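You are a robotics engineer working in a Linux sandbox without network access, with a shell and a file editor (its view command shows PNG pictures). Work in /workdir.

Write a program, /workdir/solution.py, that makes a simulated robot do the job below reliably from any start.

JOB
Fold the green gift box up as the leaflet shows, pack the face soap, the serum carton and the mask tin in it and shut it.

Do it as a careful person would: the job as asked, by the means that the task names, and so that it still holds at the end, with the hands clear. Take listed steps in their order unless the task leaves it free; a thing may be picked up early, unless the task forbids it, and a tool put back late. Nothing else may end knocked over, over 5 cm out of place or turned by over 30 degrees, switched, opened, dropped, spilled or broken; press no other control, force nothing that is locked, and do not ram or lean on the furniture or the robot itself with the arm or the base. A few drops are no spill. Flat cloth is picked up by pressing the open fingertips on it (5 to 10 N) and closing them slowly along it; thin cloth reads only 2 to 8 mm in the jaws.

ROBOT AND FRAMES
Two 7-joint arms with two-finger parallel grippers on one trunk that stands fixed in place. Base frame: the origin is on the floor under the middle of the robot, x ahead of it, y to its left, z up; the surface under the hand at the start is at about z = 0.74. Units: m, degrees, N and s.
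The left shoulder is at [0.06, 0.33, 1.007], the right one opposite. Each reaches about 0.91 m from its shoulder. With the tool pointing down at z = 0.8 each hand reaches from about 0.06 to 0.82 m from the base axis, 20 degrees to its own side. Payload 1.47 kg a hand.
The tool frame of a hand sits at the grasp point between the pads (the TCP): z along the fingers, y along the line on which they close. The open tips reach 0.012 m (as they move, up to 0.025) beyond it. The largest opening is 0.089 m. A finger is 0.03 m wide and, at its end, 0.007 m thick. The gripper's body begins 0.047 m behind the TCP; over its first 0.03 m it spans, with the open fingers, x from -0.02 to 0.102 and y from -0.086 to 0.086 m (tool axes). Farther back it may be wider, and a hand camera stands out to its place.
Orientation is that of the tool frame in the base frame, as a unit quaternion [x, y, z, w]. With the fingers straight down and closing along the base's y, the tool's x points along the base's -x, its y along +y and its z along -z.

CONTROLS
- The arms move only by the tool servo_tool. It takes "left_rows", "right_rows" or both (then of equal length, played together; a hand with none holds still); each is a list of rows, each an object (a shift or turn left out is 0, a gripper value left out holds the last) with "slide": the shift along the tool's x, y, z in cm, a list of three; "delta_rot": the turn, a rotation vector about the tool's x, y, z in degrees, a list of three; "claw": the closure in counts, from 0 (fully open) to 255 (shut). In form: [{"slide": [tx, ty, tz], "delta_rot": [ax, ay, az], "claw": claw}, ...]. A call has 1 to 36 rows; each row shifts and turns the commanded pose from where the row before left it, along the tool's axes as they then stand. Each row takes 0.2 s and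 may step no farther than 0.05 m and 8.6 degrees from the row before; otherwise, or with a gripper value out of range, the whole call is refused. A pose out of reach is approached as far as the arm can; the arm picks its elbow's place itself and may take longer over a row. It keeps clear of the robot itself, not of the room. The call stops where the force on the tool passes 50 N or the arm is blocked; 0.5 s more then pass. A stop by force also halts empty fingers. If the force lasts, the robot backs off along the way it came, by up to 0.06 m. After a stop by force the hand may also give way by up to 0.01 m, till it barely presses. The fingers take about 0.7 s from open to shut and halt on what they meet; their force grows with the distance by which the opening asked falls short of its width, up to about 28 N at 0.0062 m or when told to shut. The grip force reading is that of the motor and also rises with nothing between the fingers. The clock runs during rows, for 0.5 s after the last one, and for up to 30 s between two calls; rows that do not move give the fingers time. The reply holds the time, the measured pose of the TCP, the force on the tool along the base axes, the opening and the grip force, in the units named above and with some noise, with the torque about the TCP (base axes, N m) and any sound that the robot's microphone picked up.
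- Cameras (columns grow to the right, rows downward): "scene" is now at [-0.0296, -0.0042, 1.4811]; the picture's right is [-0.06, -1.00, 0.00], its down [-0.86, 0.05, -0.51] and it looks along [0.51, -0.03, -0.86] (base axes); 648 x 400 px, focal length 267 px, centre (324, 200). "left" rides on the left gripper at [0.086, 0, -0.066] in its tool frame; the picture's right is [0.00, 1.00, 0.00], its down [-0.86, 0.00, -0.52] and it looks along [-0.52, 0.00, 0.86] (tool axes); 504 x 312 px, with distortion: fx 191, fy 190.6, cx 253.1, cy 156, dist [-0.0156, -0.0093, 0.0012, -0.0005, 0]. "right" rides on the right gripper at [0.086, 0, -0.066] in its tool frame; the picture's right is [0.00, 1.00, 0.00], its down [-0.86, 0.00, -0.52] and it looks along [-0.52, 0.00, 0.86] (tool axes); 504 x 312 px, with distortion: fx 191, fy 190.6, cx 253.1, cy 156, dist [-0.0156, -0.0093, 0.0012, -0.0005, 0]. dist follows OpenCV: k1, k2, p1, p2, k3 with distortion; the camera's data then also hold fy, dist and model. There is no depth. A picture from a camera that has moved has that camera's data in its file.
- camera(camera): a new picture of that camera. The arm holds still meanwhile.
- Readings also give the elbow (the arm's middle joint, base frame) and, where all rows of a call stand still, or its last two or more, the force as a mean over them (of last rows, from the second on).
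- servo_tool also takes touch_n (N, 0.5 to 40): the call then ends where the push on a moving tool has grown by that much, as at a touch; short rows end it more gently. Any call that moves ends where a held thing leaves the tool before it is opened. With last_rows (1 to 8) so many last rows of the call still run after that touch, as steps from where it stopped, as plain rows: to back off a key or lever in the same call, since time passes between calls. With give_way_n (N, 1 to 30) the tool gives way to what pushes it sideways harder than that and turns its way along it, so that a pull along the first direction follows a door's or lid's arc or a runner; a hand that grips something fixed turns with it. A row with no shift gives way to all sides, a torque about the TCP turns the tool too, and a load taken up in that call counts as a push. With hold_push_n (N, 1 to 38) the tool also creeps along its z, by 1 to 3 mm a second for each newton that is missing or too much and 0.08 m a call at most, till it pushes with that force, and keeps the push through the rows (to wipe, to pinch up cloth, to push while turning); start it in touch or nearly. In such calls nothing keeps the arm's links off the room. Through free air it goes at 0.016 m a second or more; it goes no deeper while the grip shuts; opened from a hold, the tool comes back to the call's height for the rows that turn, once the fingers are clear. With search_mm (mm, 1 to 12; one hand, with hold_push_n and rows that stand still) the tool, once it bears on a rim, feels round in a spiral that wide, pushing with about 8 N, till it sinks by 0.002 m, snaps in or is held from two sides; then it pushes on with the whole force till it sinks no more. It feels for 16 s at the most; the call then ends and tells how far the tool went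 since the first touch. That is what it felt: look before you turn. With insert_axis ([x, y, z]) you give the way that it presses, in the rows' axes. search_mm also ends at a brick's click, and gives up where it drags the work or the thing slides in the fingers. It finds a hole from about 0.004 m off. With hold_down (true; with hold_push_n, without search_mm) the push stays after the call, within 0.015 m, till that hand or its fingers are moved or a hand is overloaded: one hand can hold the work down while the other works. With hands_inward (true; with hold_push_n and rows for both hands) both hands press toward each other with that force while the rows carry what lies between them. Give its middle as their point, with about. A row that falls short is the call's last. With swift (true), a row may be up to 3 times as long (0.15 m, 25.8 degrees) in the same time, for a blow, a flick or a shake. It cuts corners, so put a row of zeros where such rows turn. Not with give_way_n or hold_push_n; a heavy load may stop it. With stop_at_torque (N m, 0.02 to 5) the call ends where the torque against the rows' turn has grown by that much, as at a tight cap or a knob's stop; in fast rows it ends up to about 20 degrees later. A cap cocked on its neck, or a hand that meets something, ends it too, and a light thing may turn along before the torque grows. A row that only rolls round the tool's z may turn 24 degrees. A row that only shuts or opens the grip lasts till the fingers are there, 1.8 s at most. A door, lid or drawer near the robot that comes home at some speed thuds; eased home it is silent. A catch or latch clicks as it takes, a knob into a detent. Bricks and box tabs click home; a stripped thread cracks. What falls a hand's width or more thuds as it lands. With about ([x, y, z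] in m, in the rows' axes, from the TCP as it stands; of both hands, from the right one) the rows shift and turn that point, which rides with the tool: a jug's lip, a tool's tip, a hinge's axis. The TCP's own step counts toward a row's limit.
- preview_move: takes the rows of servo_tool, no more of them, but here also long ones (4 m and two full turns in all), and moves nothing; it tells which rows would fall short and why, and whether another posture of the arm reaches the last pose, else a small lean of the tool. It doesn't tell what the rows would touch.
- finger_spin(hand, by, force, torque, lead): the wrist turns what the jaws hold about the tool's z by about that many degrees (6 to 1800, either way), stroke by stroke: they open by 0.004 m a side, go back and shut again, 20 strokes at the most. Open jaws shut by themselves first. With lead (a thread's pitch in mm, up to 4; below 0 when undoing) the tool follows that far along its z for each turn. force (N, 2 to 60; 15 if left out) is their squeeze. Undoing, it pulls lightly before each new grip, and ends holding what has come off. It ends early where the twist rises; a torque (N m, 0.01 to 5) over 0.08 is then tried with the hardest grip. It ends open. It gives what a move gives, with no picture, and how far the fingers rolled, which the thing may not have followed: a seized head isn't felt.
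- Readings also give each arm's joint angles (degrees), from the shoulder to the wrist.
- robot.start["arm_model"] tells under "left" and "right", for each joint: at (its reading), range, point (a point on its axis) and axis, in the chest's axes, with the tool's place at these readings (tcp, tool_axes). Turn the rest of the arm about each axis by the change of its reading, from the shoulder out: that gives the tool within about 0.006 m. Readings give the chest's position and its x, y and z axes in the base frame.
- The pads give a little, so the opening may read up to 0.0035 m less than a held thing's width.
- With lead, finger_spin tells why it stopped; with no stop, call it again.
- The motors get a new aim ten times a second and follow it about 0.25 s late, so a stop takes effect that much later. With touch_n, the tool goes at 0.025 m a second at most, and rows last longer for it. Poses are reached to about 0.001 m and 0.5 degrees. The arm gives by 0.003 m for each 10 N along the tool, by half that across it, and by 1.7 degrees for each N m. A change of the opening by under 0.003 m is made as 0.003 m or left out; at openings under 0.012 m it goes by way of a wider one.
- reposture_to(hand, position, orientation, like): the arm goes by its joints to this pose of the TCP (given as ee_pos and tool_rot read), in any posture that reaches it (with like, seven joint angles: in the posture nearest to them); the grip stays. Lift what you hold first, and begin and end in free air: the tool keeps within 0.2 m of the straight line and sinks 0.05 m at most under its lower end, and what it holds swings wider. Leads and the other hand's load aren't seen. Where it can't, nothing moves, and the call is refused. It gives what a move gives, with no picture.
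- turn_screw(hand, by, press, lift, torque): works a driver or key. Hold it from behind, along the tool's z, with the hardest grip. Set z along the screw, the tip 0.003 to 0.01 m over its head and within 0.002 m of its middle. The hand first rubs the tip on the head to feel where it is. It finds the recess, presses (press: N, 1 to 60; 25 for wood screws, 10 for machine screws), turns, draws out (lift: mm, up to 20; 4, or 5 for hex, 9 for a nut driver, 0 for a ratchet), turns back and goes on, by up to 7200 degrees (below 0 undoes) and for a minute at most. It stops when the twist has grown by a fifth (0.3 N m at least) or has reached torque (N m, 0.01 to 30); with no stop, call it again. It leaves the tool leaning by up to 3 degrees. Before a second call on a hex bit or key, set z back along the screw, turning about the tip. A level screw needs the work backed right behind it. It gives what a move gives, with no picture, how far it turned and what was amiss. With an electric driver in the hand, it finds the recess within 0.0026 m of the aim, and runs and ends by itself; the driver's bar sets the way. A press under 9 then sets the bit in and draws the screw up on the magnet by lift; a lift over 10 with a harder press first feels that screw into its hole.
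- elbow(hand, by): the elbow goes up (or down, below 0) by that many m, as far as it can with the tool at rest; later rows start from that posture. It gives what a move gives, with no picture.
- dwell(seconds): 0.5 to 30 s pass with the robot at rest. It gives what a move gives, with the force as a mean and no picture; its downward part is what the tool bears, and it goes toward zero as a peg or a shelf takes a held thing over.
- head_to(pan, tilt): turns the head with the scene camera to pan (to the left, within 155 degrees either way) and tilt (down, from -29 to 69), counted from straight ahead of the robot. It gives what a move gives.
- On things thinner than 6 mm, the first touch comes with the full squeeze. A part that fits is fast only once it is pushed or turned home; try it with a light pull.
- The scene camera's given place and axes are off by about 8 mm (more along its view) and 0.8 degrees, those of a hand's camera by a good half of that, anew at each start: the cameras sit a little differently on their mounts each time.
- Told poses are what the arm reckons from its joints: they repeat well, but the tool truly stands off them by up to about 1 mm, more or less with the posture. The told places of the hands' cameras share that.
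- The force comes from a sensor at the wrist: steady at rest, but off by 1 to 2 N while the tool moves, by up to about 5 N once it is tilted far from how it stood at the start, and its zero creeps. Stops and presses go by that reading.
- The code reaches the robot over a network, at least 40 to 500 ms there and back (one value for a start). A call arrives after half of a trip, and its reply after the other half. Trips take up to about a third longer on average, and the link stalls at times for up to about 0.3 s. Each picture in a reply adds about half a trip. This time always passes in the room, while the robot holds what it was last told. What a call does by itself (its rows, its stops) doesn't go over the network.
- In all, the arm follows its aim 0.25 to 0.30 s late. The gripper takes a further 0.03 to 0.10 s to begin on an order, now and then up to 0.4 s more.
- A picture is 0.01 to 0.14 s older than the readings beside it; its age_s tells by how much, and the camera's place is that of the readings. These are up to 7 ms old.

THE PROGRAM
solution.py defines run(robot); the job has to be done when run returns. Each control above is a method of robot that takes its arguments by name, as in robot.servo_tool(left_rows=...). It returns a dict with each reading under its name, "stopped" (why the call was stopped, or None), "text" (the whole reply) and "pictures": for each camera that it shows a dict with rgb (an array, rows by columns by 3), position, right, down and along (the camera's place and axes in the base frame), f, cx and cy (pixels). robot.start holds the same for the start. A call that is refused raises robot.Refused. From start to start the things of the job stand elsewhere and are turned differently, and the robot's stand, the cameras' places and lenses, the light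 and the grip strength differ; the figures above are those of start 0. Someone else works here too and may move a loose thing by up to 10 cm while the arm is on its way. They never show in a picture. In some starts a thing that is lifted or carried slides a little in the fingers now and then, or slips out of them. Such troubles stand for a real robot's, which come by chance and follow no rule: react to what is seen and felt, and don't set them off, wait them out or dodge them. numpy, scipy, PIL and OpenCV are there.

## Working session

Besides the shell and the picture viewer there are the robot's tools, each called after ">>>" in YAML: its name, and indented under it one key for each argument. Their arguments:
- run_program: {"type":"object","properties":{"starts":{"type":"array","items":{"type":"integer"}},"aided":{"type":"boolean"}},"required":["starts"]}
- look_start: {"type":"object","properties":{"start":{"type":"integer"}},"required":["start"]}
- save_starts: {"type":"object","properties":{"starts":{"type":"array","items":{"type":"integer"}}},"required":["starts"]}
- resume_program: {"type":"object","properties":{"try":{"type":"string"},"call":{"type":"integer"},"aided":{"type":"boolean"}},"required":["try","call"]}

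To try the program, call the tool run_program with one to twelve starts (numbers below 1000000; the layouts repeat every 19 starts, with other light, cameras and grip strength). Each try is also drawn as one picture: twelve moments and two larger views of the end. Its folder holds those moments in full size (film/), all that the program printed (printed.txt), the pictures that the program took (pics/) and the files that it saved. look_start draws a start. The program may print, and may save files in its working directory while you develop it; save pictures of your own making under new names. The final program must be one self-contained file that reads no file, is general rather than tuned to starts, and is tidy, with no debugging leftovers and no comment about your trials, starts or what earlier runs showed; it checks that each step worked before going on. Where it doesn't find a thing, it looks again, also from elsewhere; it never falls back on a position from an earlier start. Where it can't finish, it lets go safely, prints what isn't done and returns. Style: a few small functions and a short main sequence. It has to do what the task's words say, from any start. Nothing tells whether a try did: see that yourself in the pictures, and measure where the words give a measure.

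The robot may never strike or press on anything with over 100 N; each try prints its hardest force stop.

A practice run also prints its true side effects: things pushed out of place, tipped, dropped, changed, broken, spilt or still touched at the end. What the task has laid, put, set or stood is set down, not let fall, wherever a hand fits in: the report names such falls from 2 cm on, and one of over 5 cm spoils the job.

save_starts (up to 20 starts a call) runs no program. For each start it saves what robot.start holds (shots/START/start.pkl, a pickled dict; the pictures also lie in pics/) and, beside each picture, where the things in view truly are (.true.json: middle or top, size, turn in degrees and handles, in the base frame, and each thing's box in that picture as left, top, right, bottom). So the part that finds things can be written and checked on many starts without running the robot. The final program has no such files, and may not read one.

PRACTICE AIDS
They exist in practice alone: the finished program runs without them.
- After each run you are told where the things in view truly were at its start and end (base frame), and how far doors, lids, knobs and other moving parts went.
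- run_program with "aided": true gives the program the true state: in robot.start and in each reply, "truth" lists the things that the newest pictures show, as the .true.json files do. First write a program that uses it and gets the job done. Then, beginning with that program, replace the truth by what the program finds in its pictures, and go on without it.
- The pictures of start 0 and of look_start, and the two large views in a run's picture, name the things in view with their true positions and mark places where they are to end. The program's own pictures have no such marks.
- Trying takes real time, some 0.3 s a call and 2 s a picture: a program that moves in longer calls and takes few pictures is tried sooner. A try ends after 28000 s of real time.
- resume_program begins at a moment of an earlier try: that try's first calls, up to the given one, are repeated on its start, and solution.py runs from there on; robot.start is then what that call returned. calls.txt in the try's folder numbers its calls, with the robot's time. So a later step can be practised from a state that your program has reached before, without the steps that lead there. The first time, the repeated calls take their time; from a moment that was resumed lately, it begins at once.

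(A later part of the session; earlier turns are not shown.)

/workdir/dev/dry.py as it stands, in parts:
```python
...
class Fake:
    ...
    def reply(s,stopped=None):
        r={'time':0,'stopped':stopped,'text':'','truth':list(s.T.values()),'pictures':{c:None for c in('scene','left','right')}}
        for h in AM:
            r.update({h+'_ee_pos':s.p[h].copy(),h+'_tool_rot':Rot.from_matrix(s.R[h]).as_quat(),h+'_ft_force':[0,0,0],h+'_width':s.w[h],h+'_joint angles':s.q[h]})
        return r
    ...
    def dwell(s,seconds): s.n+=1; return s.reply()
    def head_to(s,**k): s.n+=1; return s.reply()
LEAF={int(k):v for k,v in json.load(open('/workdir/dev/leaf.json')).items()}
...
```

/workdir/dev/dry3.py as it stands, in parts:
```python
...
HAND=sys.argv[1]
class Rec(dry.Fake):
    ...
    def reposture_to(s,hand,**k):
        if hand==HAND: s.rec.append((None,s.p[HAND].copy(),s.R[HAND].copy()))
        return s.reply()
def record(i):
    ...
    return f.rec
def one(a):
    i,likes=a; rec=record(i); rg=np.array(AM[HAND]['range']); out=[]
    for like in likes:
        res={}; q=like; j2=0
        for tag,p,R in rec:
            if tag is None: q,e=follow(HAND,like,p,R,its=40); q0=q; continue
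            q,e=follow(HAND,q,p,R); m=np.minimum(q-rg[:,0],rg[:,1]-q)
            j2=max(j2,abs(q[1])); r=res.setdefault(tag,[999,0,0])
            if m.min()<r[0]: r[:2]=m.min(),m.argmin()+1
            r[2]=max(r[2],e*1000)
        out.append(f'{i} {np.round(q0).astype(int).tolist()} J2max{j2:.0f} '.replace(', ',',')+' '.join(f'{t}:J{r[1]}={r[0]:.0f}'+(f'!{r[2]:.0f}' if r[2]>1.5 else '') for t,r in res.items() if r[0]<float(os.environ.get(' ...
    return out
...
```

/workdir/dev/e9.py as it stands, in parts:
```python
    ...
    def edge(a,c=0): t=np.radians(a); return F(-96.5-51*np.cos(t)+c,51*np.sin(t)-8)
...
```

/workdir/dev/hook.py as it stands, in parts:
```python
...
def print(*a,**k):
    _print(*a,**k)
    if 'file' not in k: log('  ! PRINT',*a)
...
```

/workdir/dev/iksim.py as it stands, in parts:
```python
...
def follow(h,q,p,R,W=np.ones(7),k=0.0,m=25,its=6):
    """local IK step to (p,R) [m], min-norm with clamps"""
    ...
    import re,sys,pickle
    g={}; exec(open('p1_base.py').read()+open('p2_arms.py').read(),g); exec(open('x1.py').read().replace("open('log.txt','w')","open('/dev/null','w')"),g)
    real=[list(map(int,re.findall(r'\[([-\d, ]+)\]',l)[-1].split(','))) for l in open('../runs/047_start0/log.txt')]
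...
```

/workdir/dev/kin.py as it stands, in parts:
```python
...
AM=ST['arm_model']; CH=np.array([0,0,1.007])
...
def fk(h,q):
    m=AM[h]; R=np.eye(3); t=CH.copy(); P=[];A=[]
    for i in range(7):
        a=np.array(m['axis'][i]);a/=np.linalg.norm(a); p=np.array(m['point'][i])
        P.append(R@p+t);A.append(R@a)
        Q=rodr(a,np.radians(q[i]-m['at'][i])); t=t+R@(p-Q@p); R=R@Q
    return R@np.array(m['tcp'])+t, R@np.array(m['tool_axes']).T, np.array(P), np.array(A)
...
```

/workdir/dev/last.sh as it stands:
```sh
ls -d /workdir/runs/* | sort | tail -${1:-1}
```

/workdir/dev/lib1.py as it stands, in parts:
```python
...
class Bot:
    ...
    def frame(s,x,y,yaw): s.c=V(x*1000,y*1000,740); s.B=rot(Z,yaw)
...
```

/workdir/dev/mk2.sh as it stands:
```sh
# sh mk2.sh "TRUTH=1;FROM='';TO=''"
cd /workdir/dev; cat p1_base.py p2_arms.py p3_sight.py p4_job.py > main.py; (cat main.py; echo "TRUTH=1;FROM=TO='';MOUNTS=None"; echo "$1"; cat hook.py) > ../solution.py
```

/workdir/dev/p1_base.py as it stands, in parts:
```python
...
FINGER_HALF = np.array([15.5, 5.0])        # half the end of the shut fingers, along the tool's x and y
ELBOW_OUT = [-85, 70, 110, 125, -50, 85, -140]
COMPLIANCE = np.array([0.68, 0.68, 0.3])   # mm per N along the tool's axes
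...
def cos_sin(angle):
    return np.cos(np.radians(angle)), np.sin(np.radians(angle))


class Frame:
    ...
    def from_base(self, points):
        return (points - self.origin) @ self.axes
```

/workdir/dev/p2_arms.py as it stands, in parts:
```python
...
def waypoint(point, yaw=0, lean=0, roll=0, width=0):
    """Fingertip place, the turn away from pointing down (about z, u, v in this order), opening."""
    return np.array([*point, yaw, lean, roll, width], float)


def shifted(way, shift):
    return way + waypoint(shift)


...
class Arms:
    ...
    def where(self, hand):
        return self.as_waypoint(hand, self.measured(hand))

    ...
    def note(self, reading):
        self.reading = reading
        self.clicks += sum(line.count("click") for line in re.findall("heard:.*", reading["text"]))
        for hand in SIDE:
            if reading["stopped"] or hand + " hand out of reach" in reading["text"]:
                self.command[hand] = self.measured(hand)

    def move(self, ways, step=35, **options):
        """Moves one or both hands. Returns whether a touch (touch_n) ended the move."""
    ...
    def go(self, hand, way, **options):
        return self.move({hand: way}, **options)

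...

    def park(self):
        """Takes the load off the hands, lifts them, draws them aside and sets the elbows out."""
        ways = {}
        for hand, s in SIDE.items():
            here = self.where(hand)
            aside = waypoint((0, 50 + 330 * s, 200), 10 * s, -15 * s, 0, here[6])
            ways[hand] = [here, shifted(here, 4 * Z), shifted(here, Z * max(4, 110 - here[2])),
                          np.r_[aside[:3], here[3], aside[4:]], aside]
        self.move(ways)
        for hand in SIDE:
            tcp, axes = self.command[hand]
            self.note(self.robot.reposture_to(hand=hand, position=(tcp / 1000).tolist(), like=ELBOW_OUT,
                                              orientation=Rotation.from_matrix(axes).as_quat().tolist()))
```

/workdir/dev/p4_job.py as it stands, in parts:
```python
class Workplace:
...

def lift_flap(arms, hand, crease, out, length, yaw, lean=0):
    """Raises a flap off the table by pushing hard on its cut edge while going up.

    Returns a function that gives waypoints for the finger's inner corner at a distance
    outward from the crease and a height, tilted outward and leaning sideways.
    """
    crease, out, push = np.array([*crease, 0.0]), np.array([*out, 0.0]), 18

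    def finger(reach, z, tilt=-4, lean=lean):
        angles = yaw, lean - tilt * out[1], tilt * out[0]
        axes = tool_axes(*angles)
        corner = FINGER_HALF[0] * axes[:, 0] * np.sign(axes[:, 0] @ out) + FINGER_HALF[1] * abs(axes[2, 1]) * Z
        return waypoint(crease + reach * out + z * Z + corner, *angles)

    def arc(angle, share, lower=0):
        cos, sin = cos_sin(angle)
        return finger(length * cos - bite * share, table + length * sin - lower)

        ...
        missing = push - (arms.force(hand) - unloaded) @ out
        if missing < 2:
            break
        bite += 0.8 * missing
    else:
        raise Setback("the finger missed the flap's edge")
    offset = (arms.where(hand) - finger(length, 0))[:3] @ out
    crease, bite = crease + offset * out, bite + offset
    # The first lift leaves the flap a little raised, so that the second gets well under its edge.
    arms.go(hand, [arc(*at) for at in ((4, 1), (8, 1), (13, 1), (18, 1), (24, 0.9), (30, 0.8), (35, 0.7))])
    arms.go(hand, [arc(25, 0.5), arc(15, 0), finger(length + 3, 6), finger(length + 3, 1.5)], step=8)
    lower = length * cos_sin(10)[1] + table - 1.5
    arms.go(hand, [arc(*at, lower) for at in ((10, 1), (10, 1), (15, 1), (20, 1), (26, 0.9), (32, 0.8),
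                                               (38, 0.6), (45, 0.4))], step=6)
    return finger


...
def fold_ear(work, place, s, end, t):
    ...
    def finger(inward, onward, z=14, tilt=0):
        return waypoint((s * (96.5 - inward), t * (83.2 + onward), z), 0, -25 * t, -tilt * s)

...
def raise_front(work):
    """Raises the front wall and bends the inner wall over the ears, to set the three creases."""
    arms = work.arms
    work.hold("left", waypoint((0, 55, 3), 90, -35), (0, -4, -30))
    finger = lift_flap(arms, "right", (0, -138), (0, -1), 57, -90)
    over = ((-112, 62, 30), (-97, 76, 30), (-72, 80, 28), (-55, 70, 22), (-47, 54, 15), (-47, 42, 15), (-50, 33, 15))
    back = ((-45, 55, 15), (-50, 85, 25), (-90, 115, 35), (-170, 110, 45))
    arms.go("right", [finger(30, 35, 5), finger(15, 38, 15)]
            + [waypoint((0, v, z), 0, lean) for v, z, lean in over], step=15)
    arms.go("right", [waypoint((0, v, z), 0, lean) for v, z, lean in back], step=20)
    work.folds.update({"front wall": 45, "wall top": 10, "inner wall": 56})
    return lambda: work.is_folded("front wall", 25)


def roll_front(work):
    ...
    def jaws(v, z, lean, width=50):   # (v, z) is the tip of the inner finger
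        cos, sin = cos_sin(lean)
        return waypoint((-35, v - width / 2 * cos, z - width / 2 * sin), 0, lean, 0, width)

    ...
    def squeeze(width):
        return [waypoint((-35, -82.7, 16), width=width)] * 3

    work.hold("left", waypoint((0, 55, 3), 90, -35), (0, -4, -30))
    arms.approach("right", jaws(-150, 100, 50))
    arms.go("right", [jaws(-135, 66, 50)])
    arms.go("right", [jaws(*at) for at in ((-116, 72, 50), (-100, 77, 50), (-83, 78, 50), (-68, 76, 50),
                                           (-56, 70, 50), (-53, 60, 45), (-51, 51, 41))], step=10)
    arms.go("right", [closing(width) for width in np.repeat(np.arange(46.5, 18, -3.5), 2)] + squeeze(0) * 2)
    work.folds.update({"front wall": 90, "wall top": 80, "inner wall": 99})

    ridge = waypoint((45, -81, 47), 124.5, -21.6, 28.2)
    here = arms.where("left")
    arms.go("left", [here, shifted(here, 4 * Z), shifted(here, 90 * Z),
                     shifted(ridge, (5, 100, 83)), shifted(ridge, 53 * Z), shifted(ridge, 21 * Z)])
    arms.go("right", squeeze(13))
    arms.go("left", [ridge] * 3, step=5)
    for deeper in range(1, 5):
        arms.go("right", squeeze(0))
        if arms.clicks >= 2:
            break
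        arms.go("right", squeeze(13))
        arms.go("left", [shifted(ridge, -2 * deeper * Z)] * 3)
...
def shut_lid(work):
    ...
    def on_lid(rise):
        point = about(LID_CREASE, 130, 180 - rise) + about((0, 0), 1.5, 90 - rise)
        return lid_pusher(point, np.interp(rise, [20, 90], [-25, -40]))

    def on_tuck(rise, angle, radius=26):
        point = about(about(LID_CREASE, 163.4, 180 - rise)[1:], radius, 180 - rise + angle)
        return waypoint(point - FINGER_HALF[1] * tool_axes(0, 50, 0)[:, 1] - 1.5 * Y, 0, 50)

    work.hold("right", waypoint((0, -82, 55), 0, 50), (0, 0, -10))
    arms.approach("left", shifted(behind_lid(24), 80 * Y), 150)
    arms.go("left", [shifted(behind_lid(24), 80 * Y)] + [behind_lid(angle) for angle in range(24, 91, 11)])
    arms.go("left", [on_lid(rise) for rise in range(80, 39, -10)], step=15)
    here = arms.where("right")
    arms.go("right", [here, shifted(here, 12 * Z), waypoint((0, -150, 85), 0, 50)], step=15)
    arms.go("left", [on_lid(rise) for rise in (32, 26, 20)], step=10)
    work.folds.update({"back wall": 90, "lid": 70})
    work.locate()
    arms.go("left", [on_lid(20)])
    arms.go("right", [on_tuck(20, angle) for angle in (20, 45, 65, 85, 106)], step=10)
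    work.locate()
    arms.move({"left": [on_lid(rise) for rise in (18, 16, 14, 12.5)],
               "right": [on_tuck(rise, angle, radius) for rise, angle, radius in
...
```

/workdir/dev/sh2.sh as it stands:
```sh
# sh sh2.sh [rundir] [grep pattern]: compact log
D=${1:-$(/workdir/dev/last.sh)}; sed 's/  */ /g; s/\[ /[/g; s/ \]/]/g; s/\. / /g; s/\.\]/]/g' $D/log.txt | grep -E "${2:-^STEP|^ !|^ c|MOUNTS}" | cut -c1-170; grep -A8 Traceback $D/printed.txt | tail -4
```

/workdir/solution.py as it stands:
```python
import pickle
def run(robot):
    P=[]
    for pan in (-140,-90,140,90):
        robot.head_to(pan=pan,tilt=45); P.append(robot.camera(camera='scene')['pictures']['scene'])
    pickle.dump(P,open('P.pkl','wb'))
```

View /workdir/tmp/m.png

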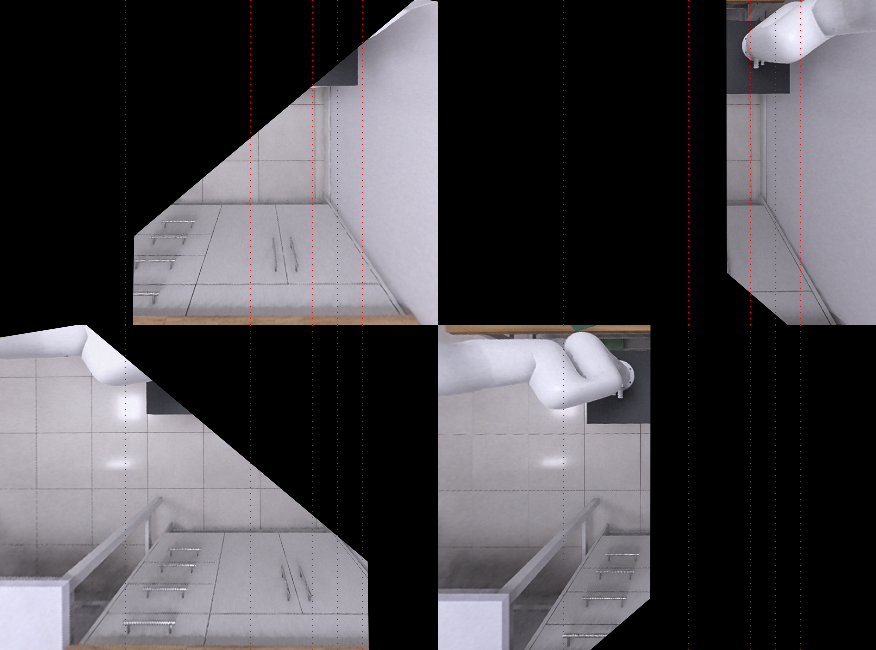

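```bash
cd /workdir/dev
python3 - <<'E'
s=open('p2_arms.py').read()
old=s[s.index('    def park(self'):]
new='''    def park(self):
        """Takes the load off the hands, lifts them, draws them aside and resets the arms' postures."""
        ways = {}
        for hand, (place, yaw, lean) in PARKED.items():
            here = self.where(hand)
            aside = waypoint(self.frame.from_base(place), here[3], lean, 0, here[6])
            ways[hand] = [here, shifted(here, 4 * Z), shifted(here, Z * max(4, 110 - here[2])), aside,
                          waypoint(aside[:3], yaw - self.frame.yaw, lean, 0, here[6])]
        self.move(ways)
        for hand, (tcp, axes) in self.command.items():
            self.note(self.robot.reposture_to(hand=hand, position=(tcp / 1000).tolist(), like=POSTURE[hand],
                                              orientation=Rotation.from_matrix(axes).as_quat().tolist()))
'''
s=s.replace(old,new)
open('p2_arms.py','w').write(s)
s=open('p1_base.py').read()
s=s.replace('ELBOW_OUT = [-85, 70, 110, 125, -50, 85, -140]','''PARKED = {"left": ((400, 500, 960), 10, -15), "right": ((450, -230, 940), -10, 15)}   # place, yaw, lean
POSTURE = {"left": [-105, 72, 114, 125, -48, 92, -145], "right": [-30, 10, 55, 135, 0, 55, -150]}''')
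open('p1_base.py','w').write(s)
E
sh mk2.sh
cat > dry4.py <<'E'
import sys,os; sys.argv=['','right','[]']
t=open('/workdir/dev/dry3.py').read(); exec(t[:t.index('def one(')])
from kin import fk
import itertools
WALL={0:-.77,2:-.70,4:-.66,7:-.78,14:-.60,17:-.68,18:-.62,3:-.79}
src0=src; rg=np.array(AM[HAND]['range'])
def swivels(p,R):
    q,e=follow(HAND,[0,-10,0,130,10,55,-120],p,R,its=60); out={}
    for sgn in (1,-1):
        x=q.copy()
        for k in range(61):
            if k%12==0 and (k or sgn>0): out[sgn*k]=x.copy()
            _,_,P,A=fk(HAND,x); n=np.linalg.svd(np.vstack([np.cross(A,p-P).T,A.T]))[2][-1]
            n*=np.sign(n[2])*sgn if k==0 else np.sign(n@last); last=n
            x,e=follow(HAND,x+n*3,p,R)
    return out
def job(c):
    global src
    src=src0.replace('((450, -230, 940), -10, 15)',f'(({c[0]}, -230, 940), {c[1]}, {c[2]})'); recs={i:record(i) for i in WALL}; L=[]
    for k,like in swivels(*recs[0][0][1:]).items():
        if k<-12: continue
        bad={}; clear=9; lim=set()
        for i,rec in recs.items():
            for tag,p,R in rec[::1]:
                if tag is None: q=like; continue
                q,e=follow(HAND,q,p,R)
                if e>.002: bad[f'{i}{tag}']=max(bad.get(f'{i}{tag}',0),round(e*1000))
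                if np.minimum(q-rg[:,0],rg[:,1]-q).min()<1: lim.add((i,tag))
                clear=min(clear,fk(HAND,q)[2][2:4,1].min()-WALL[i])
        L.append(f'{c} {np.round(like).astype(int).tolist()} clear {clear*1000:.0f} lim {len(lim)} bad {len(bad)} {bad if len(bad)<5 else ""}'.replace(', ',',').replace("'",''))
    return '\n'.join(L)
with Pool(2) as p:
    for r in p.imap(job,[(450,-10,15),(550,-10,15),(450,-90,15),(550,-90,0)]): print(r,flush=True)
E
time python3 dry4.py
```

```text
(450,-10,15) [9,-13,-2,135,17,58,-172] clear -6 lim 69 bad 6 
(450,-10,15) [-9,-14,15,135,22,59,-176] clear -10 lim 97 bad 6 
(450,-10,15) [-9,-14,15,135,22,59,-176] clear -10 lim 97 bad 6 
(450,-10,15) [-9,-14,15,135,22,59,-176] clear -10 lim 97 bad 6 
(450,-10,15) [-9,-14,15,135,22,59,-176] clear -10 lim 97 bad 6 
(450,-10,15) [-9,-14,15,135,22,59,-176] clear -10 lim 97 bad 6 
(450,-10,15) [34,-15,-26,135,10,56,-167] clear -6 lim 68 bad 6 
(550,-10,15) [5,5,0,114,17,60,-173] clear 89 lim 67 bad 12 
(550,-10,15) [-20,6,26,114,14,59,-171] clear 63 lim 64 bad 12 
(550,-10,15) [-44,8,51,115,10,59,-168] clear 46 lim 64 bad 11 
(550,-10,15) [-64,17,75,115,-2,58,-159] clear 41 lim 35 bad 11 
(550,-10,15) [-70,35,88,114,-24,62,-144] clear 34 lim 16 bad 3 {0rfw: 47,17rfw: 63,3rfw: 61}
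(550,-10,15) [-68,56,96,112,-45,73,-129] clear 13 lim 2 bad 0 {}
(550,-10,15) [30,6,-26,114,20,61,-176] clear 89 lim 112 bad 12 
(450,-90,15) [2,-13,5,135,19,58,-94] clear -6 lim 64 bad 6 
(450,-90,15) [-24,-15,28,134,25,61,-99] clear -6 lim 64 bad 6 
(450,-90,15) [-48,-21,50,133,35,65,-106] clear -6 lim 71 bad 13 
(450,-90,15) [-69,-36,64,131,48,76,-117] clear -6 lim 72 bad 14 
(450,-90,15) [-83,-57,67,129,63,94,-127] clear -6 lim 72 bad 14 
(450,-90,15) [-94,-79,62,128,75,115,-134] clear -6 lim 75 bad 14 
(450,-90,15) [27,-14,-19,135,12,57,-88] clear -6 lim 70 bad 6 
(550,-90,0) [3,7,9,112,-1,62,-78] clear 89 lim 22 bad 6 
(550,-90,0) [-21,8,34,112,-5,62,-75] clear 83 lim 18 bad 4 {0lfw: 7,17lfw: 55,17sl: 5,3lfw: 8}
(550,-90,0) [-44,12,60,111,-12,63,-70] clear 69 lim 8 bad 2 {0fns: 31,3fns: 10}
(550,-90,0) [-59,26,80,110,-28,68,-58] clear 24 lim 0 bad 0 {}
(550,-90,0) [-60,47,93,108,-48,80,-45] clear 4 lim 0 bad 0 {}
(550,-90,0) [-56,68,104,106,-65,97,-36] clear 14 lim 14 bad 0 {}
(550,-90,0) [28,7,-17,112,2,62,-80] clear 89 lim 40 bad 5 
real	3m37.826s
user	7m0.977s
sys	0m0.479s
```

```bash
cd /workdir/dev; cat > dry5.py <<'E'
"""python3 dry5.py hand 'configs [(park x, y, yaw, lean, like)]' layouts: per step elbow min y, limits, errors"""
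import sys,os; A=sys.argv[:]; sys.argv=['',A[1],'[]']
t=open('/workdir/dev/dry3.py').read(); exec(t[:t.index('def one(')])
from kin import fk
src0=src; rg=np.array(AM[HAND]['range'])
def job(a):
    global src
    c,i=a
    src=src0.replace('((450, -230, 940), -10, 15)',f'(({c[0]}, {c[1]}, 940), {c[2]}, {c[3]})'); rec=record(i); res={}
    for tag,p,R in rec:
        if tag is None: q,e=follow(HAND,c[4],p,R,its=40); continue
        q,e=follow(HAND,q,p,R); r=res.setdefault(tag,[0,0,set()])
        r[0]=min(r[0],fk(HAND,q)[2][2:4,1].min()); r[1]=max(r[1],e*1000); r[2]|=set(np.where(np.minimum(q-rg[:,0],rg[:,1]-q)<1)[0]+1)
    return f'{i}: '+' '.join(f'{t}{r[0]*100:.0f}'+''.join(f'J{j}' for j in r[2])+(f'!{r[1]:.0f}' if r[1]>2 else '') for t,r in res.items())
with Pool(2) as p:
    for c in eval(A[2]): print(c); print('\n'.join(p.map(job,[(c,int(i)) for i in A[3:]])))
E
python3 dry5.py right "[(550,-230,-90,0,[3,7,9,112,-1,62,-78]),(550,-230,-90,0,[-21,8,34,112,-5,62,-75]),(550,-230,-90,0,[-44,12,60,111,-12,63,-70]),(550,-230,-90,0,[-59,26,80,110,-28,68,-58])]" 0 14 17 18
```

```text
(550, -230, -90, 0, [3, 7, 9, 112, -1, 62, -78])
0: fns-33J6 ffs-33 fnbe-33 ffbe-33 fnfe-35J7!2 fffe-33 rfw-49J7 lfw-52J1J7 bbtt-33 fnw-33 ffw-33 ft-33 rbw-33 sl-57J7
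14: fns-33 ffs-33 fnbe-33 ffbe-33 fnfe-33 fffe-33 rfw-48 lfw-42J7 bbtt-33 fnw-33 ffw-33 ft-33 rbw-33 sl-51J7
17: fns-36 ffs-33 fnbe-33 ffbe-33 fnfe-34 fffe-34 rfw-50 lfw-55J1J7!55 bbtt-33 fnw-33 ffw-33 ft-33 rbw-33 sl-55J7
18: fns-33 ffs-33 fnbe-33 ffbe-33 fnfe-33 fffe-33 rfw-48 lfw-45J7!3 bbtt-33 fnw-33 ffw-33 ft-33 rbw-33 sl-52J7
(550, -230, -90, 0, [-21, 8, 34, 112, -5, 62, -75])
0: fns-37 ffs-35 fnbe-34 ffbe-34 fnfe-36J7 fffe-37 rfw-55 lfw-52J1J7!7 bbtt-35 fnw-35 ffw-35 ft-35 rbw-35 sl-57J7
14: fns-35 ffs-35 fnbe-35 ffbe-35 fnfe-35 fffe-37 rfw-52 lfw-42J7 bbtt-35 fnw-35 ffw-35 ft-35 rbw-34 sl-51J7
17: fns-35 ffs-35 fnbe-35 ffbe-35 fnfe-35 fffe-37 rfw-54 lfw-55J1J7!55 bbtt-35 fnw-34 ffw-35 ft-35 rbw-34 sl-55J7!5
18: fns-35 ffs-35 fnbe-35 ffbe-35 fnfe-35 fffe-37 rfw-52 lfw-45J7 bbtt-35 fnw-35 ffw-35 ft-35 rbw-34 sl-52J7
(550, -230, -90, 0, [-44, 12, 60, 111, -12, 63, -70])
0: fns-41J3!31 ffs-38 fnbe-38 ffbe-38 fnfe-45J7 fffe-44 rfw-57 lfw-53J7 bbtt-43 fnw-39 ffw-42 ft-42 rbw-39 sl-57J7
14: fns-41 ffs-38 fnbe-38 ffbe-38 fnfe-41 fffe-44 rfw-53 lfw-45 bbtt-42 fnw-39 ffw-41 ft-41 rbw-38 sl-52
17: fns-41 ffs-38 fnbe-38 ffbe-38 fnfe-42 fffe-44 rfw-55 lfw-48 bbtt-44 fnw-38 ffw-41 ft-41 rbw-37 sl-55J7
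18: fns-41 ffs-38 fnbe-38 ffbe-38 fnfe-41 fffe-44 rfw-54 lfw-46 bbtt-42 fnw-39 ffw-41 ft-41 rbw-39 sl-53
(550, -230, -90, 0, [-59, 26, 80, 110, -28, 68, -58])
0: fns-51 ffs-45 fnbe-45 ffbe-45 fnfe-54 fffe-52 rfw-58 lfw-58 bbtt-51 fnw-49 ffw-51 ft-51 rbw-48 sl-62
14: fns-51 ffs-44 fnbe-44 ffbe-44 fnfe-51 fffe-52 rfw-54 lfw-54 bbtt-51 fnw-46 ffw-51 ft-51 rbw-45 sl-58
17: fns-51 ffs-44 fnbe-45 ffbe-45 fnfe-52 fffe-52 rfw-56 lfw-56 bbtt-51 fnw-45 ffw-51 ft-51 rbw-46 sl-61
18: fns-51 ffs-44 fnbe-44 ffbe-44 fnfe-51 fffe-52 rfw-54 lfw-54 bbtt-51 fnw-46 ffw-51 ft-51 rbw-45 sl-59
```

```bash
cd /workdir/dev; python3 - <<'E'
s=open('p4_job.py').read()
def rep(a,b,n=1):
    global s
    assert s.count(a)>=1,a
    s=s.replace(a,b)
rep("t * (83.2 + onward), z), 0, -25 * t, -tilt * s)","t * (83.2 + onward), z), 90 * t - 90, -25 * t, -tilt * s)")
rep("[waypoint((0, v, z), 0, lean) for v, z, lean in over]","[waypoint((0, v, z), -180, lean) for v, z, lean in over]")
rep("[waypoint((0, v, z), 0, lean) for v, z, lean in back]","[waypoint((0, v, z), -180, lean) for v, z, lean in back]")
rep("waypoint((-35, v - width / 2 * cos, z - width / 2 * sin), 0, lean, 0, width)","waypoint((35, v - width / 2 * cos, z - width / 2 * sin), -180, lean, 0, width)")
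rep("waypoint((-35, -82.7, 16), width=width)","waypoint((35, -82.7, 16), -180, width=width)")
rep("waypoint((45, -81, 47), 124.5, -21.6, 28.2)","waypoint((-45, -81, 47), 55.5, -21.6, -28.2)")
rep("(5, 100, 83)","(-5, 100, 83)")
rep("- 1.5 * Y, 0, 50)","- 1.5 * Y, -180, 50)")
rep("waypoint((0, -82, 55), 0, 50)","waypoint((0, -82, 55), -180, 50)")
rep("waypoint((0, -150, 85), 0, 50)","waypoint((0, -150, 85), -180, 50)")
# single-pass lift for the front
rep("def lift_flap(arms, hand, crease, out, length, yaw, lean=0):","def lift_flap(arms, hand, crease, out, length, yaw, lean=0, twice=True):")
rep('''    # The first lift leaves the flap a little raised, so that the second gets well under its edge.
    arms.go(hand, [arc(*at) for at in ((4, 1), (8, 1), (13, 1), (18, 1), (24, 0.9), (30, 0.8), (35, 0.7))])
    arms.go(hand, [arc(25, 0.5), arc(15, 0), finger(length + 3, 6), finger(length + 3, 1.5)], step=8)
    lower = length * cos_sin(10)[1] + table - 1.5
    arms.go(hand, [arc(*at, lower) for at in ((10, 1), (10, 1), (15, 1), (20, 1), (26, 0.9), (32, 0.8),
                                               (38, 0.6), (45, 0.4))], step=6)
''','''    top = ((30, 0.8), (35, 0.7)) if twice else ((30, 0.7), (36, 0.5))
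    arms.go(hand, [arc(*at) for at in ((4, 1), (8, 1), (13, 1), (18, 1), (24, 0.9), *top)])
    if twice:   # the flap now stays a little raised, so the finger gets well under its edge
        arms.go(hand, [arc(25, 0.5), arc(15, 0), finger(length + 3, 6), finger(length + 3, 1.5)], step=8)
        lower = length * cos_sin(10)[1] + table - 1.5
        arms.go(hand, [arc(*at, lower) for at in ((10, 1), (10, 1), (15, 1), (20, 1), (26, 0.9), (32, 0.8),
                                                   (38, 0.6), (45, 0.4))], step=6)
''')
rep('(0, -138), (0, -1), 57, -90)','(0, -138), (0, -1), 57, -90, twice=False)')
open('p4_job.py','w').write(s)
E
sh mk2.sh; python3 dry5.py right "[(550,-230,-90,0,[3,7,9,112,-1,62,-78]),(550,-230,-90,0,[-21,8,34,112,-5,62,-75]),(450,-230,-90,0,[10,-10,0,135,0,55,-80]),(450,-230,-90,15,[10,-10,0,135,0,55,-80])]" 0 2 14 17
```

```text
(550, -230, -90, 0, [3, 7, 9, 112, -1, 62, -78])
0: fns-33J6 ffs-33 fnbe-33 ffbe-33 fnfe-36 fffe-33 rfw-34 lfw-33 bbtt-33 fnw-33 ffw-33 ft-33 rbw-33 sl-33
2: fns-34 ffs-33 fnbe-33 ffbe-33 fnfe-33 fffe-33 rfw-34 lfw-33 bbtt-33 fnw-33 ffw-33 ft-33 rbw-33 sl-34
14: fns-33 ffs-33 fnbe-33 ffbe-33 fnfe-33 fffe-33 rfw-34 lfw-33 bbtt-33 fnw-33 ffw-33 ft-33 rbw-33 sl-33
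17: fns-36 ffs-33 fnbe-33 ffbe-33 fnfe-35 fffe-33 rfw-34 lfw-33 bbtt-33 fnw-33 ffw-33 ft-33 rbw-33 sl-34
(550, -230, -90, 0, [-21, 8, 34, 112, -5, 62, -75])
0: fns-37 ffs-35 fnbe-34 ffbe-34 fnfe-34 fffe-36 rfw-44 lfw-35 bbtt-35 fnw-35 ffw-35 ft-35 rbw-35 sl-35
2: fns-37 ffs-35 fnbe-35 ffbe-35 fnfe-34 fffe-35 rfw-40 lfw-38 bbtt-36 fnw-35 ffw-36 ft-36 rbw-37 sl-39
14: fns-35 ffs-35 fnbe-35 ffbe-35 fnfe-34 fffe-35 rfw-41 lfw-36 bbtt-35 fnw-35 ffw-35 ft-35 rbw-34 sl-35
17: fns-35 ffs-35 fnbe-35 ffbe-35 fnfe-34 fffe-36 rfw-44 lfw-34 bbtt-35 fnw-34 ffw-35 ft-35 rbw-34 sl-35
(450, -230, -90, 0, [10, -10, 0, 135, 0, 55, -80])
0: fns-41 ffs-35 fnbe-35 ffbe-35 fnfe-36 fffe-34 rfw-34 lfw-41 bbtt-35 fnw-34 ffw-35J7 ft-35J7 rbw-35 sl-34
2: fns-35 ffs-34 fnbe-34 ffbe-34 fnfe-35 fffe-34 rfw-34 lfw-40 bbtt-35 fnw-34 ffw-35 ft-35 rbw-34 sl-34
14: fns-37 ffs-34 fnbe-34 ffbe-34 fnfe-36 fffe-34 rfw-34 lfw-43 bbtt-35 fnw-34 ffw-35 ft-35 rbw-35 sl-34
17: fns-40 ffs-35 fnbe-35 ffbe-35 fnfe-36 fffe-34 rfw-34 lfw-43 bbtt-35 fnw-34 ffw-35 ft-35 rbw-35 sl-35
(450, -230, -90, 15, [10, -10, 0, 135, 0, 55, -80])
0: fns-49J7 ffs-35 fnbe-35 ffbe-35 fnfe-36 fffe-34 rfw-35 lfw-44 bbtt-38J7 fnw-34 ffw-38J7 ft-38J7 rbw-35 sl-34
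2: fns-38J7 ffs-34 fnbe-34 ffbe-34 fnfe-35 fffe-34 rfw-34 lfw-42 bbtt-38J7 fnw-34 ffw-38J7 ft-38J7 rbw-35 sl-34
14: fns-39J7 ffs-35 fnbe-35 ffbe-35 fnfe-36 fffe-34 rfw-34 lfw-46 bbtt-38J7 fnw-34 ffw-38J7 ft-38J7 rbw-35 sl-34
17: fns-45J7 ffs-35 fnbe-35 ffbe-35 fnfe-36 fffe-34 rfw-35 lfw-46 bbtt-38J7 fnw-35 ffw-38J7 ft-38J7 rbw-35 sl-34
```

```bash
cd /workdir/dev; sed -i 's/"right": ((450, -230, 940), -10, 15)/"right": ((530, -230, 950), -90, 0)/; s/"right": \[-30, 10, 55, 135, 0, 55, -150\]/"right": [-21, 8, 34, 115, -5, 62, -75]/' p1_base.py; sh mk2.sh
python3 - <<'E'
s=open('dry5.py').read()
s=s.replace("r=res.setdefault(tag,[0,0,set()])","r=res.setdefault(tag,[9,0,set()])").replace("fk(HAND,q)[2][2:4,1].min()","fk(HAND,q)[2][2:4,1 if HAND=='right' else 2].min()")
s=s.replace("src0.replace('((450, -230, 940), -10, 15)',f'(({c[0]}, {c[1]}, 940), {c[2]}, {c[3]})')","__import__('re').sub('\"'+HAND+r'\": \\(\\([^)]*\\)[^)]*\\)',f'\"{HAND}\": (({c[0]}, {c[1]}, 950), {c[2]}, {c[3]})',src0,count=1)")
open('dry5.py','w').write(s)
s=open('dry.py').read()
s=s.replace("    def head_to(","    def reposture_to(s,**k): s.n+=1; return s.reply()\n    def head_to(")
open('dry.py','w').write(s)
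E
python3 dry5.py right "[(530,-230,-90,0,[-21,8,34,115,-5,62,-75])]" 0 1 3 4 7 13 18 | awk '{printf "%s",$1; for(i=2;i<=NF;i++) if($i~/J|!|-4[3-9]|-5/) printf " %s",$i; print ""}'
python3 dry5.py left "[(400,500,10,-15,[-105,72,114,125,-48,92,-145]),(400,480,10,-15,[-110,55,110,125,-35,80,-155]),(450,480,20,-15,[-90,55,100,115,-40,80,-145])]" 0 2 14 17; python3 dry2.py 0 2 3 4 7 9 14 17 18
```

```text
(530, -5,
0:
1: rfw-43
3:
4:
7:
13: rfw-43
18:
(400, 500, 10, -15, [-105, 72, 114, 125, -48, 92, -145])
0: fns108 ffs106 fnbe102 ffbe101 fnfe108 fffe108 rfw108 lfw109 bbtt108 fnw109 ffw106 ft108 rbw96 sl91
2: fns108 ffs103 fnbe103 ffbe100 fnfe108 fffe108 rfw108 lfw109 bbtt108 fnw109 ffw104 ft108 rbw98 sl93
14: fns108 ffs104 fnbe98 ffbe98 fnfe108 fffe108 rfw108 lfw107 bbtt108 fnw109 ffw104 ft108 rbw96J7 sl89J7
17: fns108 ffs105 fnbe97 ffbe99 fnfe108 fffe108 rfw108 lfw87J2J4!11 bbtt108 fnw109 ffw105 ft108 rbw95J7 sl91
(400, 480, 10, -15, [-110, 55, 110, 125, -35, 80, -155])
0: fns116 ffs113 fnbe111 ffbe111 fnfe116 fffe116 rfw116 lfw117J3J4J7!30 bbtt116 fnw113 ffw115 ft115 rbw107 sl97J7
2: fns117 ffs108 fnbe113 ffbe107 fnfe117 fffe117 rfw117 lfw116 bbtt116 fnw113 ffw110 ft116 rbw106J7 sl95J7
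14: fns116 ffs112 fnbe109 ffbe107 fnfe117 fffe117 rfw117 lfw114 bbtt116 fnw114 ffw113 ft117 rbw97J7 sl89J7
17: fns116 ffs114 fnbe108 ffbe109 fnfe116 fffe116 rfw116 lfw87J2J4!11 bbtt116 fnw116 ffw115 ft116 rbw102J7 sl92J7
(450, 480, 20, -15, [-90, 55, 100, 115, -40, 80, -145])
0: fns116 ffs110 fnbe109 ffbe108 fnfe116 fffe116 rfw116 lfw117J3J4J7!61 bbtt116 fnw117 ffw112 ft117 rbw104 sl97J7
2: fns116 ffs106 fnbe110 ffbe105 fnfe116 fffe116 rfw116 lfw116 bbtt116 fnw117J7!8 ffw109 ft116 rbw104 sl95J7
14: fns116 ffs110 fnbe106 ffbe105 fnfe116 fffe116 rfw116 lfw110 bbtt116 fnw117 ffw110 ft116 rbw97J7 sl89J7
17: fns117 ffs111 fnbe105 ffbe107 fnfe117 fffe117 rfw117 lfw87J2J4!11 bbtt116 fnw117 ffw112 ft117 rbw102J7 sl92J7
0 lfw:rlink-tray 11@8,9; lfw:Lfing-Rback 9@11,12,15; lfw:Llink-Rback 5@11,12,13; lfw:Lbody-Rback 8@11,12,13
2 ffs:l-far -14@17,18; rbw:l-far -14@8
3 
4 
7 rbw:l-far -6@8
9 rbw:l-far -4@8
14 
17 lfw:rlink-tray 10@8,9
18 lfw:rlink-tray 8@8,9
```

```bash
cd /workdir/dev; python3 - <<'E'
s=open('p4_job.py').read()
def rep(a,b,n=1):
    global s
    assert s.count(a)>=1,a
    s=s.replace(a,b)
rep("waypoint((-45, -81, 47), 55.5, -21.6, -28.2)","waypoint((-45, -85, 47), 10, -35, -7)")
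rep("waypoint((35, v - width","waypoint((42, v - width")
rep("waypoint((35, -82.7, 16)","waypoint((42, -82.7, 16)")
open('p4_job.py','w').write(s)
E
sed -i 's/"left": ((400, 500, 960), 10, -15)/"left": ((400, 490, 960), 10, -15)/; s/"left": \[-105, 72, 114, 125, -48, 92, -145\]/"left": [-108, 62, 112, 125, -41, 85, -150]/' p1_base.py; sh mk2.sh
python3 dry5.py left "[(400,490,10,-15,[-108,62,112,125,-41,85,-150])]" 0 1 2 3 4 7 13 14 17 18 | awk '{printf "%s",$1; for(i=2;i<=NF;i++) if($i~/J|!/) printf " %s",$i; print ""}';  python3 dry5.py right "[(530,-230,-90,0,[-21,8,34,115,-5,62,-75])]" 0 2 14 17 | awk '{printf "%s",$1; for(i=2;i<=NF;i++) if($i~/J|!|-4[3-9]|-5/) printf " %s",$i; print ""}'; python3 dry2.py 0 17; sh mk2.sh "TRUTH=0"
```

```text
(400,
0: sl97J7
1: rbw102J7 sl92J7
2: sl95J7
3: sl97J7
4: sl93J7
7: sl97J7
13: rbw102J7 sl93J7
14: rbw97J7 sl89J7
17: sl92J7
18: rbw100J7 sl91J7
(530, -5,
0:
2:
14: rfw-45
17: rfw-44
0 lfw:rlink-tray 12@8,9; lfw:Lfing-Rback 11@11,12,15; lfw:Llink-Rback 10@11,12,13; lfw:Lbody-Rback 2@11,12,13; lfw:Lback-Rbody 10@11,12,13
17 
```

```bash
cd /workdir/dev; sed -i 's/waypoint((-45, -85, 47), 10, -35, -7)/waypoint((-52, -85, 47), 10, -35, -9)/; s/waypoint((42, /waypoint((45, /' p4_job.py; sh mk2.sh;  python3 dry5.py left "[(400,490,10,-15,[-108,62,112,125,-41,85,-150])]" 0 8 17 | awk '{printf "%s",$1; for(i=2;i<=NF;i++) if($i~/J|!|lfw/) printf " %s",$i; print ""}'; ONLY=locking python3 dry2.py 0 17; sh mk2.sh "TRUTH=0"
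```

```text
(400,
0: lfw109 sl97J7
8: lfw109 rbw102J7 sl96J7
17: lfw105 sl92J7
0 lfw:rlink-tray 12@8,9
17 
```

>>> run_program:
  starts: [0]
  aided: true

```text
start 0: the program crashed; ended at 437 s after 205 calls; force stops 1, the hardest at 51 N; side effects: giftbox front is still touched; giftbox inner is still touched; giftbox flap is still touched; giftbox right side is still touched; picture: runs/049_start0/film.png
truly, at the start (base frame, m): green gift box middle [0.404, 0.169, 0.741], turned 0.0 degrees; face soap middle [0.313, -0.203, 0.754], turned -78.0 degrees; green gift box inside top [0.404, 0.171, 0.743], turned 0.0 degrees; serum carton middle [0.398, -0.194, 0.755], turned -89.0 degrees; mask tin middle [0.482, -0.184, 0.754], turned -84.0 degrees; gift box leaflet middle [0.73, 0.128, 0.873], turned -95.0 degrees; green gift box right side middle [0.526, 0.168, 0.741], turned to 0.0 degrees (shut 90.0, open 0.0); green gift box right back ear middle [0.527, 0.28, 0.741], turned to 0.0 degrees (shut 90.0, open 0.0); green gift box right front ear middle [0.525, 0.056, 0.741], turned to -0.0 degrees (shut 90.0, open 0.0); green gift box back wall middle [0.405, 0.281, 0.741], turned to -0.0 degrees (shut 90.0, open 0.0); white goods tray middle [0.398, -0.194, 0.745], turned -84.0 degrees; green gift box right lid wing middle [0.518, 0.391, 0.741], turned to 0.0 degrees (shut 90.0, open 0.0); green gift box front wall middle [0.403, 0.057, 0.741], turned to -0.0 degrees (shut 90.0, open 0.0); green gift box lid middle [0.406, 0.388, 0.741], turned to 0.0 degrees (shut 90.0, open 0.0); green gift box wall top middle [0.403, 0.028, 0.741], turned to -0.0 degrees (shut 90.0, open 0.0); towel middle [0.622, -0.438, 0.761], its own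 corners [[0.533, -0.406, 0.743], [0.656, -0.481, 0.743], [0.767, -0.458, 0.743], [0.54, -0.37, 0.743]], 26% lying open
truly, at the end (base frame, m): green gift box middle [0.466, -0.341, 0.994], turned 102.0 degrees; face soap middle [0.313, -0.203, 0.754], turned -78.0 degrees; green gift box inside top [0.464, -0.34, 0.996], turned 102.0 degrees; serum carton middle [0.398, -0.194, 0.755], turned -89.0 degrees; mask tin middle [0.482, -0.184, 0.754], turned -84.0 degrees; green gift box wall top middle [0.546, -0.295, 1.029], turned to 74.1 degrees (shut 90.0, open 0.0); green gift box inner wall middle [0.54, -0.311, 1.011], turned to 97.0 degrees (shut 90.0, open 0.0); green gift box front wall middle [0.55, -0.311, 1.008], turned to 89.1 degrees (shut 90.0, open 0.0); green gift box right side middle [0.449, -0.251, 0.955], turned to 91.7 degrees (shut 90.0, open 0.0); green gift box right back ear middle [0.37, -0.287, 0.978], turned to 86.8 degrees (shut 90.0, open 0.0); green gift box left side middle [0.481, -0.399, 1.074], turned to 90.0 degrees (shut 90.0, open 0.0); white goods tray middle [0.398, -0.194, 0.745], turned -84.0 degrees; green gift box back wall middle [0.355, -0.359, 1.002], turned to -1.5 degrees (shut 90.0, open 0.0); green gift box left back ear middle [0.393, -0.39, 1.062], turned to 87.0 degrees (shut 90.0, open 0.0); towel middle [0.622, -0.438, 0.761], its own corners [[0.533, -0.406, 0.743], [0.656, -0.481, 0.743], [0.767, -0.458, 0.743], [0.54, -0.37, 0.743]], 26% lying open; green gift box right lid wing middle [0.228, -0.293, 0.936], turned to 0.1 degrees (shut 90.0, open 0.0)
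truly, parts that move: green gift box right side turns from 90 (shut) to 0 (open) degrees: 0 at the start, 0 to 159.3 on the way, 91.7 at the end; green gift box right back ear turns from 90 (shut) to 0 (open) degrees: 0 at the start, -69.4 to 158.1 on the way, 86.8 at the end; green gift box right front ear turns from 90 (shut) to 0 (open) degrees: -0 at the start, -73.2 to 160 on the way, 89.6 at the end; green gift box back wall turns from 90 (shut) to 0 (open) degrees: -0 at the start, -2.9 to 0.4 on the way, -1.5 at the end; green gift box right lid wing turns from 90 (shut) to 0 (open) degrees: 0 at the start, 0 to 0.1 on the way, 0.1 at the end; green gift box front wall turns from 90 (shut) to 0 (open) degrees: -0 at the start, -0 to 90.5 on the way, 89.1 at the end; green gift box lid turns from 90 (shut) to 0 (open) degrees: 0 at the start, -0.4 to 0 on the way, -0.3 at the end; green gift box wall top turns from 90 (shut) to 0 (open) degrees: -0 at the start, -0 to 97.1 on the way, 74.1 at the end
locking the front wall: stopped in row 3 (left hand): the force on the tool passed its limit at 51 N (the readings are from after the stop); the commanded pose is now the measured one
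locking the front wall: the box is not to be seen
Traceback (most recent call last):
  File "solution.py", line 417, in attempt
    check = step(work, *args)
  File "solution.py", line 600, in roll_front
    work.hold("left", waypoint((0, 55, 3), 90, -35), (0, -4, -30))
    ~~~~~~~~~^^^^^^^^^^^^^^^^^^^^^^^^^^^^^^^^^^^^^^^^^^^^^^^^^^^^^
  File "solution.py", line 406, in hold
    if self.locate() > 12:
       ~~~~~~~~~~~^^
  File "solution.py", line 815, in locate
    try: moved=_locate(s)
               ~~~~~~~^^^
  File "solution.py", line 398, in locate
    raise Setback("the box is not to be seen")
<run_path>.Setback: the box is not to be seen

During handling of the above exception, another exception occurred:

Traceback (most recent call last):
  File "solution.py", line 851, in run
    try: _run(Spy(robot))
         ~~~~^^^^^^^^^^^^
  File "solution.py", line 762, in run
    attempt(work, *step)
    ~~~~~~~^^^^^^^^^^^^^
  File "solution.py", line 829, in attempt
    G['step']=name; log('STEP',name,G['n']); _attempt(work,name,*a,**k)
                                             ~~~~~~~~^^^^^^^^^^^^^^^^^^
  File "solution.py", line 425, in attempt
    work.arms.park()
    ~~~~~~~~~~~~~~^^
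  File "solution.py", line 200, in park
    self.note(self.robot.reposture_to(hand=hand, position=(tcp / 1000).tolist(), like=POSTURE[hand],
              ~~~~~~~~~~~~~~~~~~~~~~~^^^^^^^^^^^^^^^^^^^^^^^^^^^^^^^^^^^^^^^^^^^^^^^^^^^^^^^^^^^^^^^
  File "solution.py", line 792, in f
    r=getattr(s.r,k)(**kw); G['n']+=1; T=tnote(r)
Refused: it found no way there; nothing moved
```

```bash
cd /workdir; sh dev/sh2.sh | grep -v '^ c [0-9]* true [^e]*err [^{]*$'
```

```text
STEP finding the blank 0
 ! 8 stopped in row 9 (left hand): the force on the tool changed by as much as was asked; the commanded pose now lies on the row's line, as far along as th
MOUNTS {"scene": [9.14, 0.34, -6.67, -0.56, -0.62, -0.11], "left": [3.09, -0.76, 8.25, -0.41, -0.4, 0.45], "right": [-0.07, 0.65, -7.14, 0.65, -0.28, 0.32]} z 739.3
STEP squaring the blank 26
STEP folding the near side 36
 c 60 true [400 146 0] err [-0.3 0.7 -0.1] {'near back ear': -41}
STEP folding the far side 60
 c 62 true [400 146 0] err [-0.8 0.6 -0.2] {'near side': 93, 'near front ear': -37}
 c 82 true [399 147 1.1] err [-0.7 0.5 -0.2] {'far back ear': -37, 'far front ear': -39}
STEP folding the near back ear 82
 c 84 true [399 147 1.1] err [-0.7 0.6 -0.2] {'far side': 92}
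 c 98 true [399 147 1.1] err [-0.4 0.5 -0.1] {'near back ear': 89}
STEP folding the far back ear 98
 c 100 true [399 147 1.1] err [-0.6 0.7 -0.2] {'near side': 88}
 c 114 true [399 147 1.1] err [1.2 0.7 0.2] {'far back ear': 88}
STEP folding the near front ear 114
 c 116 true [399 147 1.1] err [1.2 0.6 0.1] {'far side': 88}
STEP folding the far front ear 131
 c 133 true [400 147 1.1] err [0.1 0.6 0] {'near front ear': 89}
STEP raising the front wall 148
 c 150 true [400 147 1.1] err [0.5 0.7 0.1] {'far front ear': 90}
 c 167 true [400 148 1.1] err [0.5 1.8 0] {'inner wall': 16, 'wall top': 45}
STEP locking the front wall 167
 c 169 true [400 148 1.1] err [0.6 1.9 0] {'near side': 89, 'front wall': 46}
 ! 188 stopped in row 3 (left hand): the force on the tool passed its limit at 51 N (the readings are from after the stop); the commanded pose is now the mea
 ! PRINT locking the front wall: stopped in row 3 (left hand): the force on the tool passed its limit at 51 N (the readings are from after the stop); the commanded pose i
 c 193 true [456 -273 90.5] err [184.6 -175.7 -36.2] {'wall top': 81, 'front wall': 89, 'inner wall': 86, 'far side': 90, 'back wall': -2}
 ! 194 left hand out of reach, approached as far as the arm can: row 23 (row 23: the arm would meet the other arm; short by 0.034 m and 2.0 degrees)
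 ! 195 left hand out of reach, approached as far as the arm can: row 1 (row 1: the arm would meet the other arm; short by 0.033 m and 2.0 degrees)
 ! 196 left hand out of reach, approached as far as the arm can: row 1 (row 1: the arm would meet the other arm; short by 0.006 m and 0.0 degrees)
 ! PRINT locking the front wall: the box is not to be seen
 ! 203 right hand out of reach, approached as far as the arm can: row 4 (row 4: the arm would meet the other arm; short by 0.005 m and 0.0 degrees)
 ! 204 right hand out of reach, approached as far as the arm can: row 1 (row 1: the arm would meet the other arm; short by 0.021 m and 1.0 degrees)
  File "solution.py", line 851, in run
    try: _run(Spy(robot))
         ~~~~^^^^^^^^^^^^
  File "solution.py", line 762, in run
```

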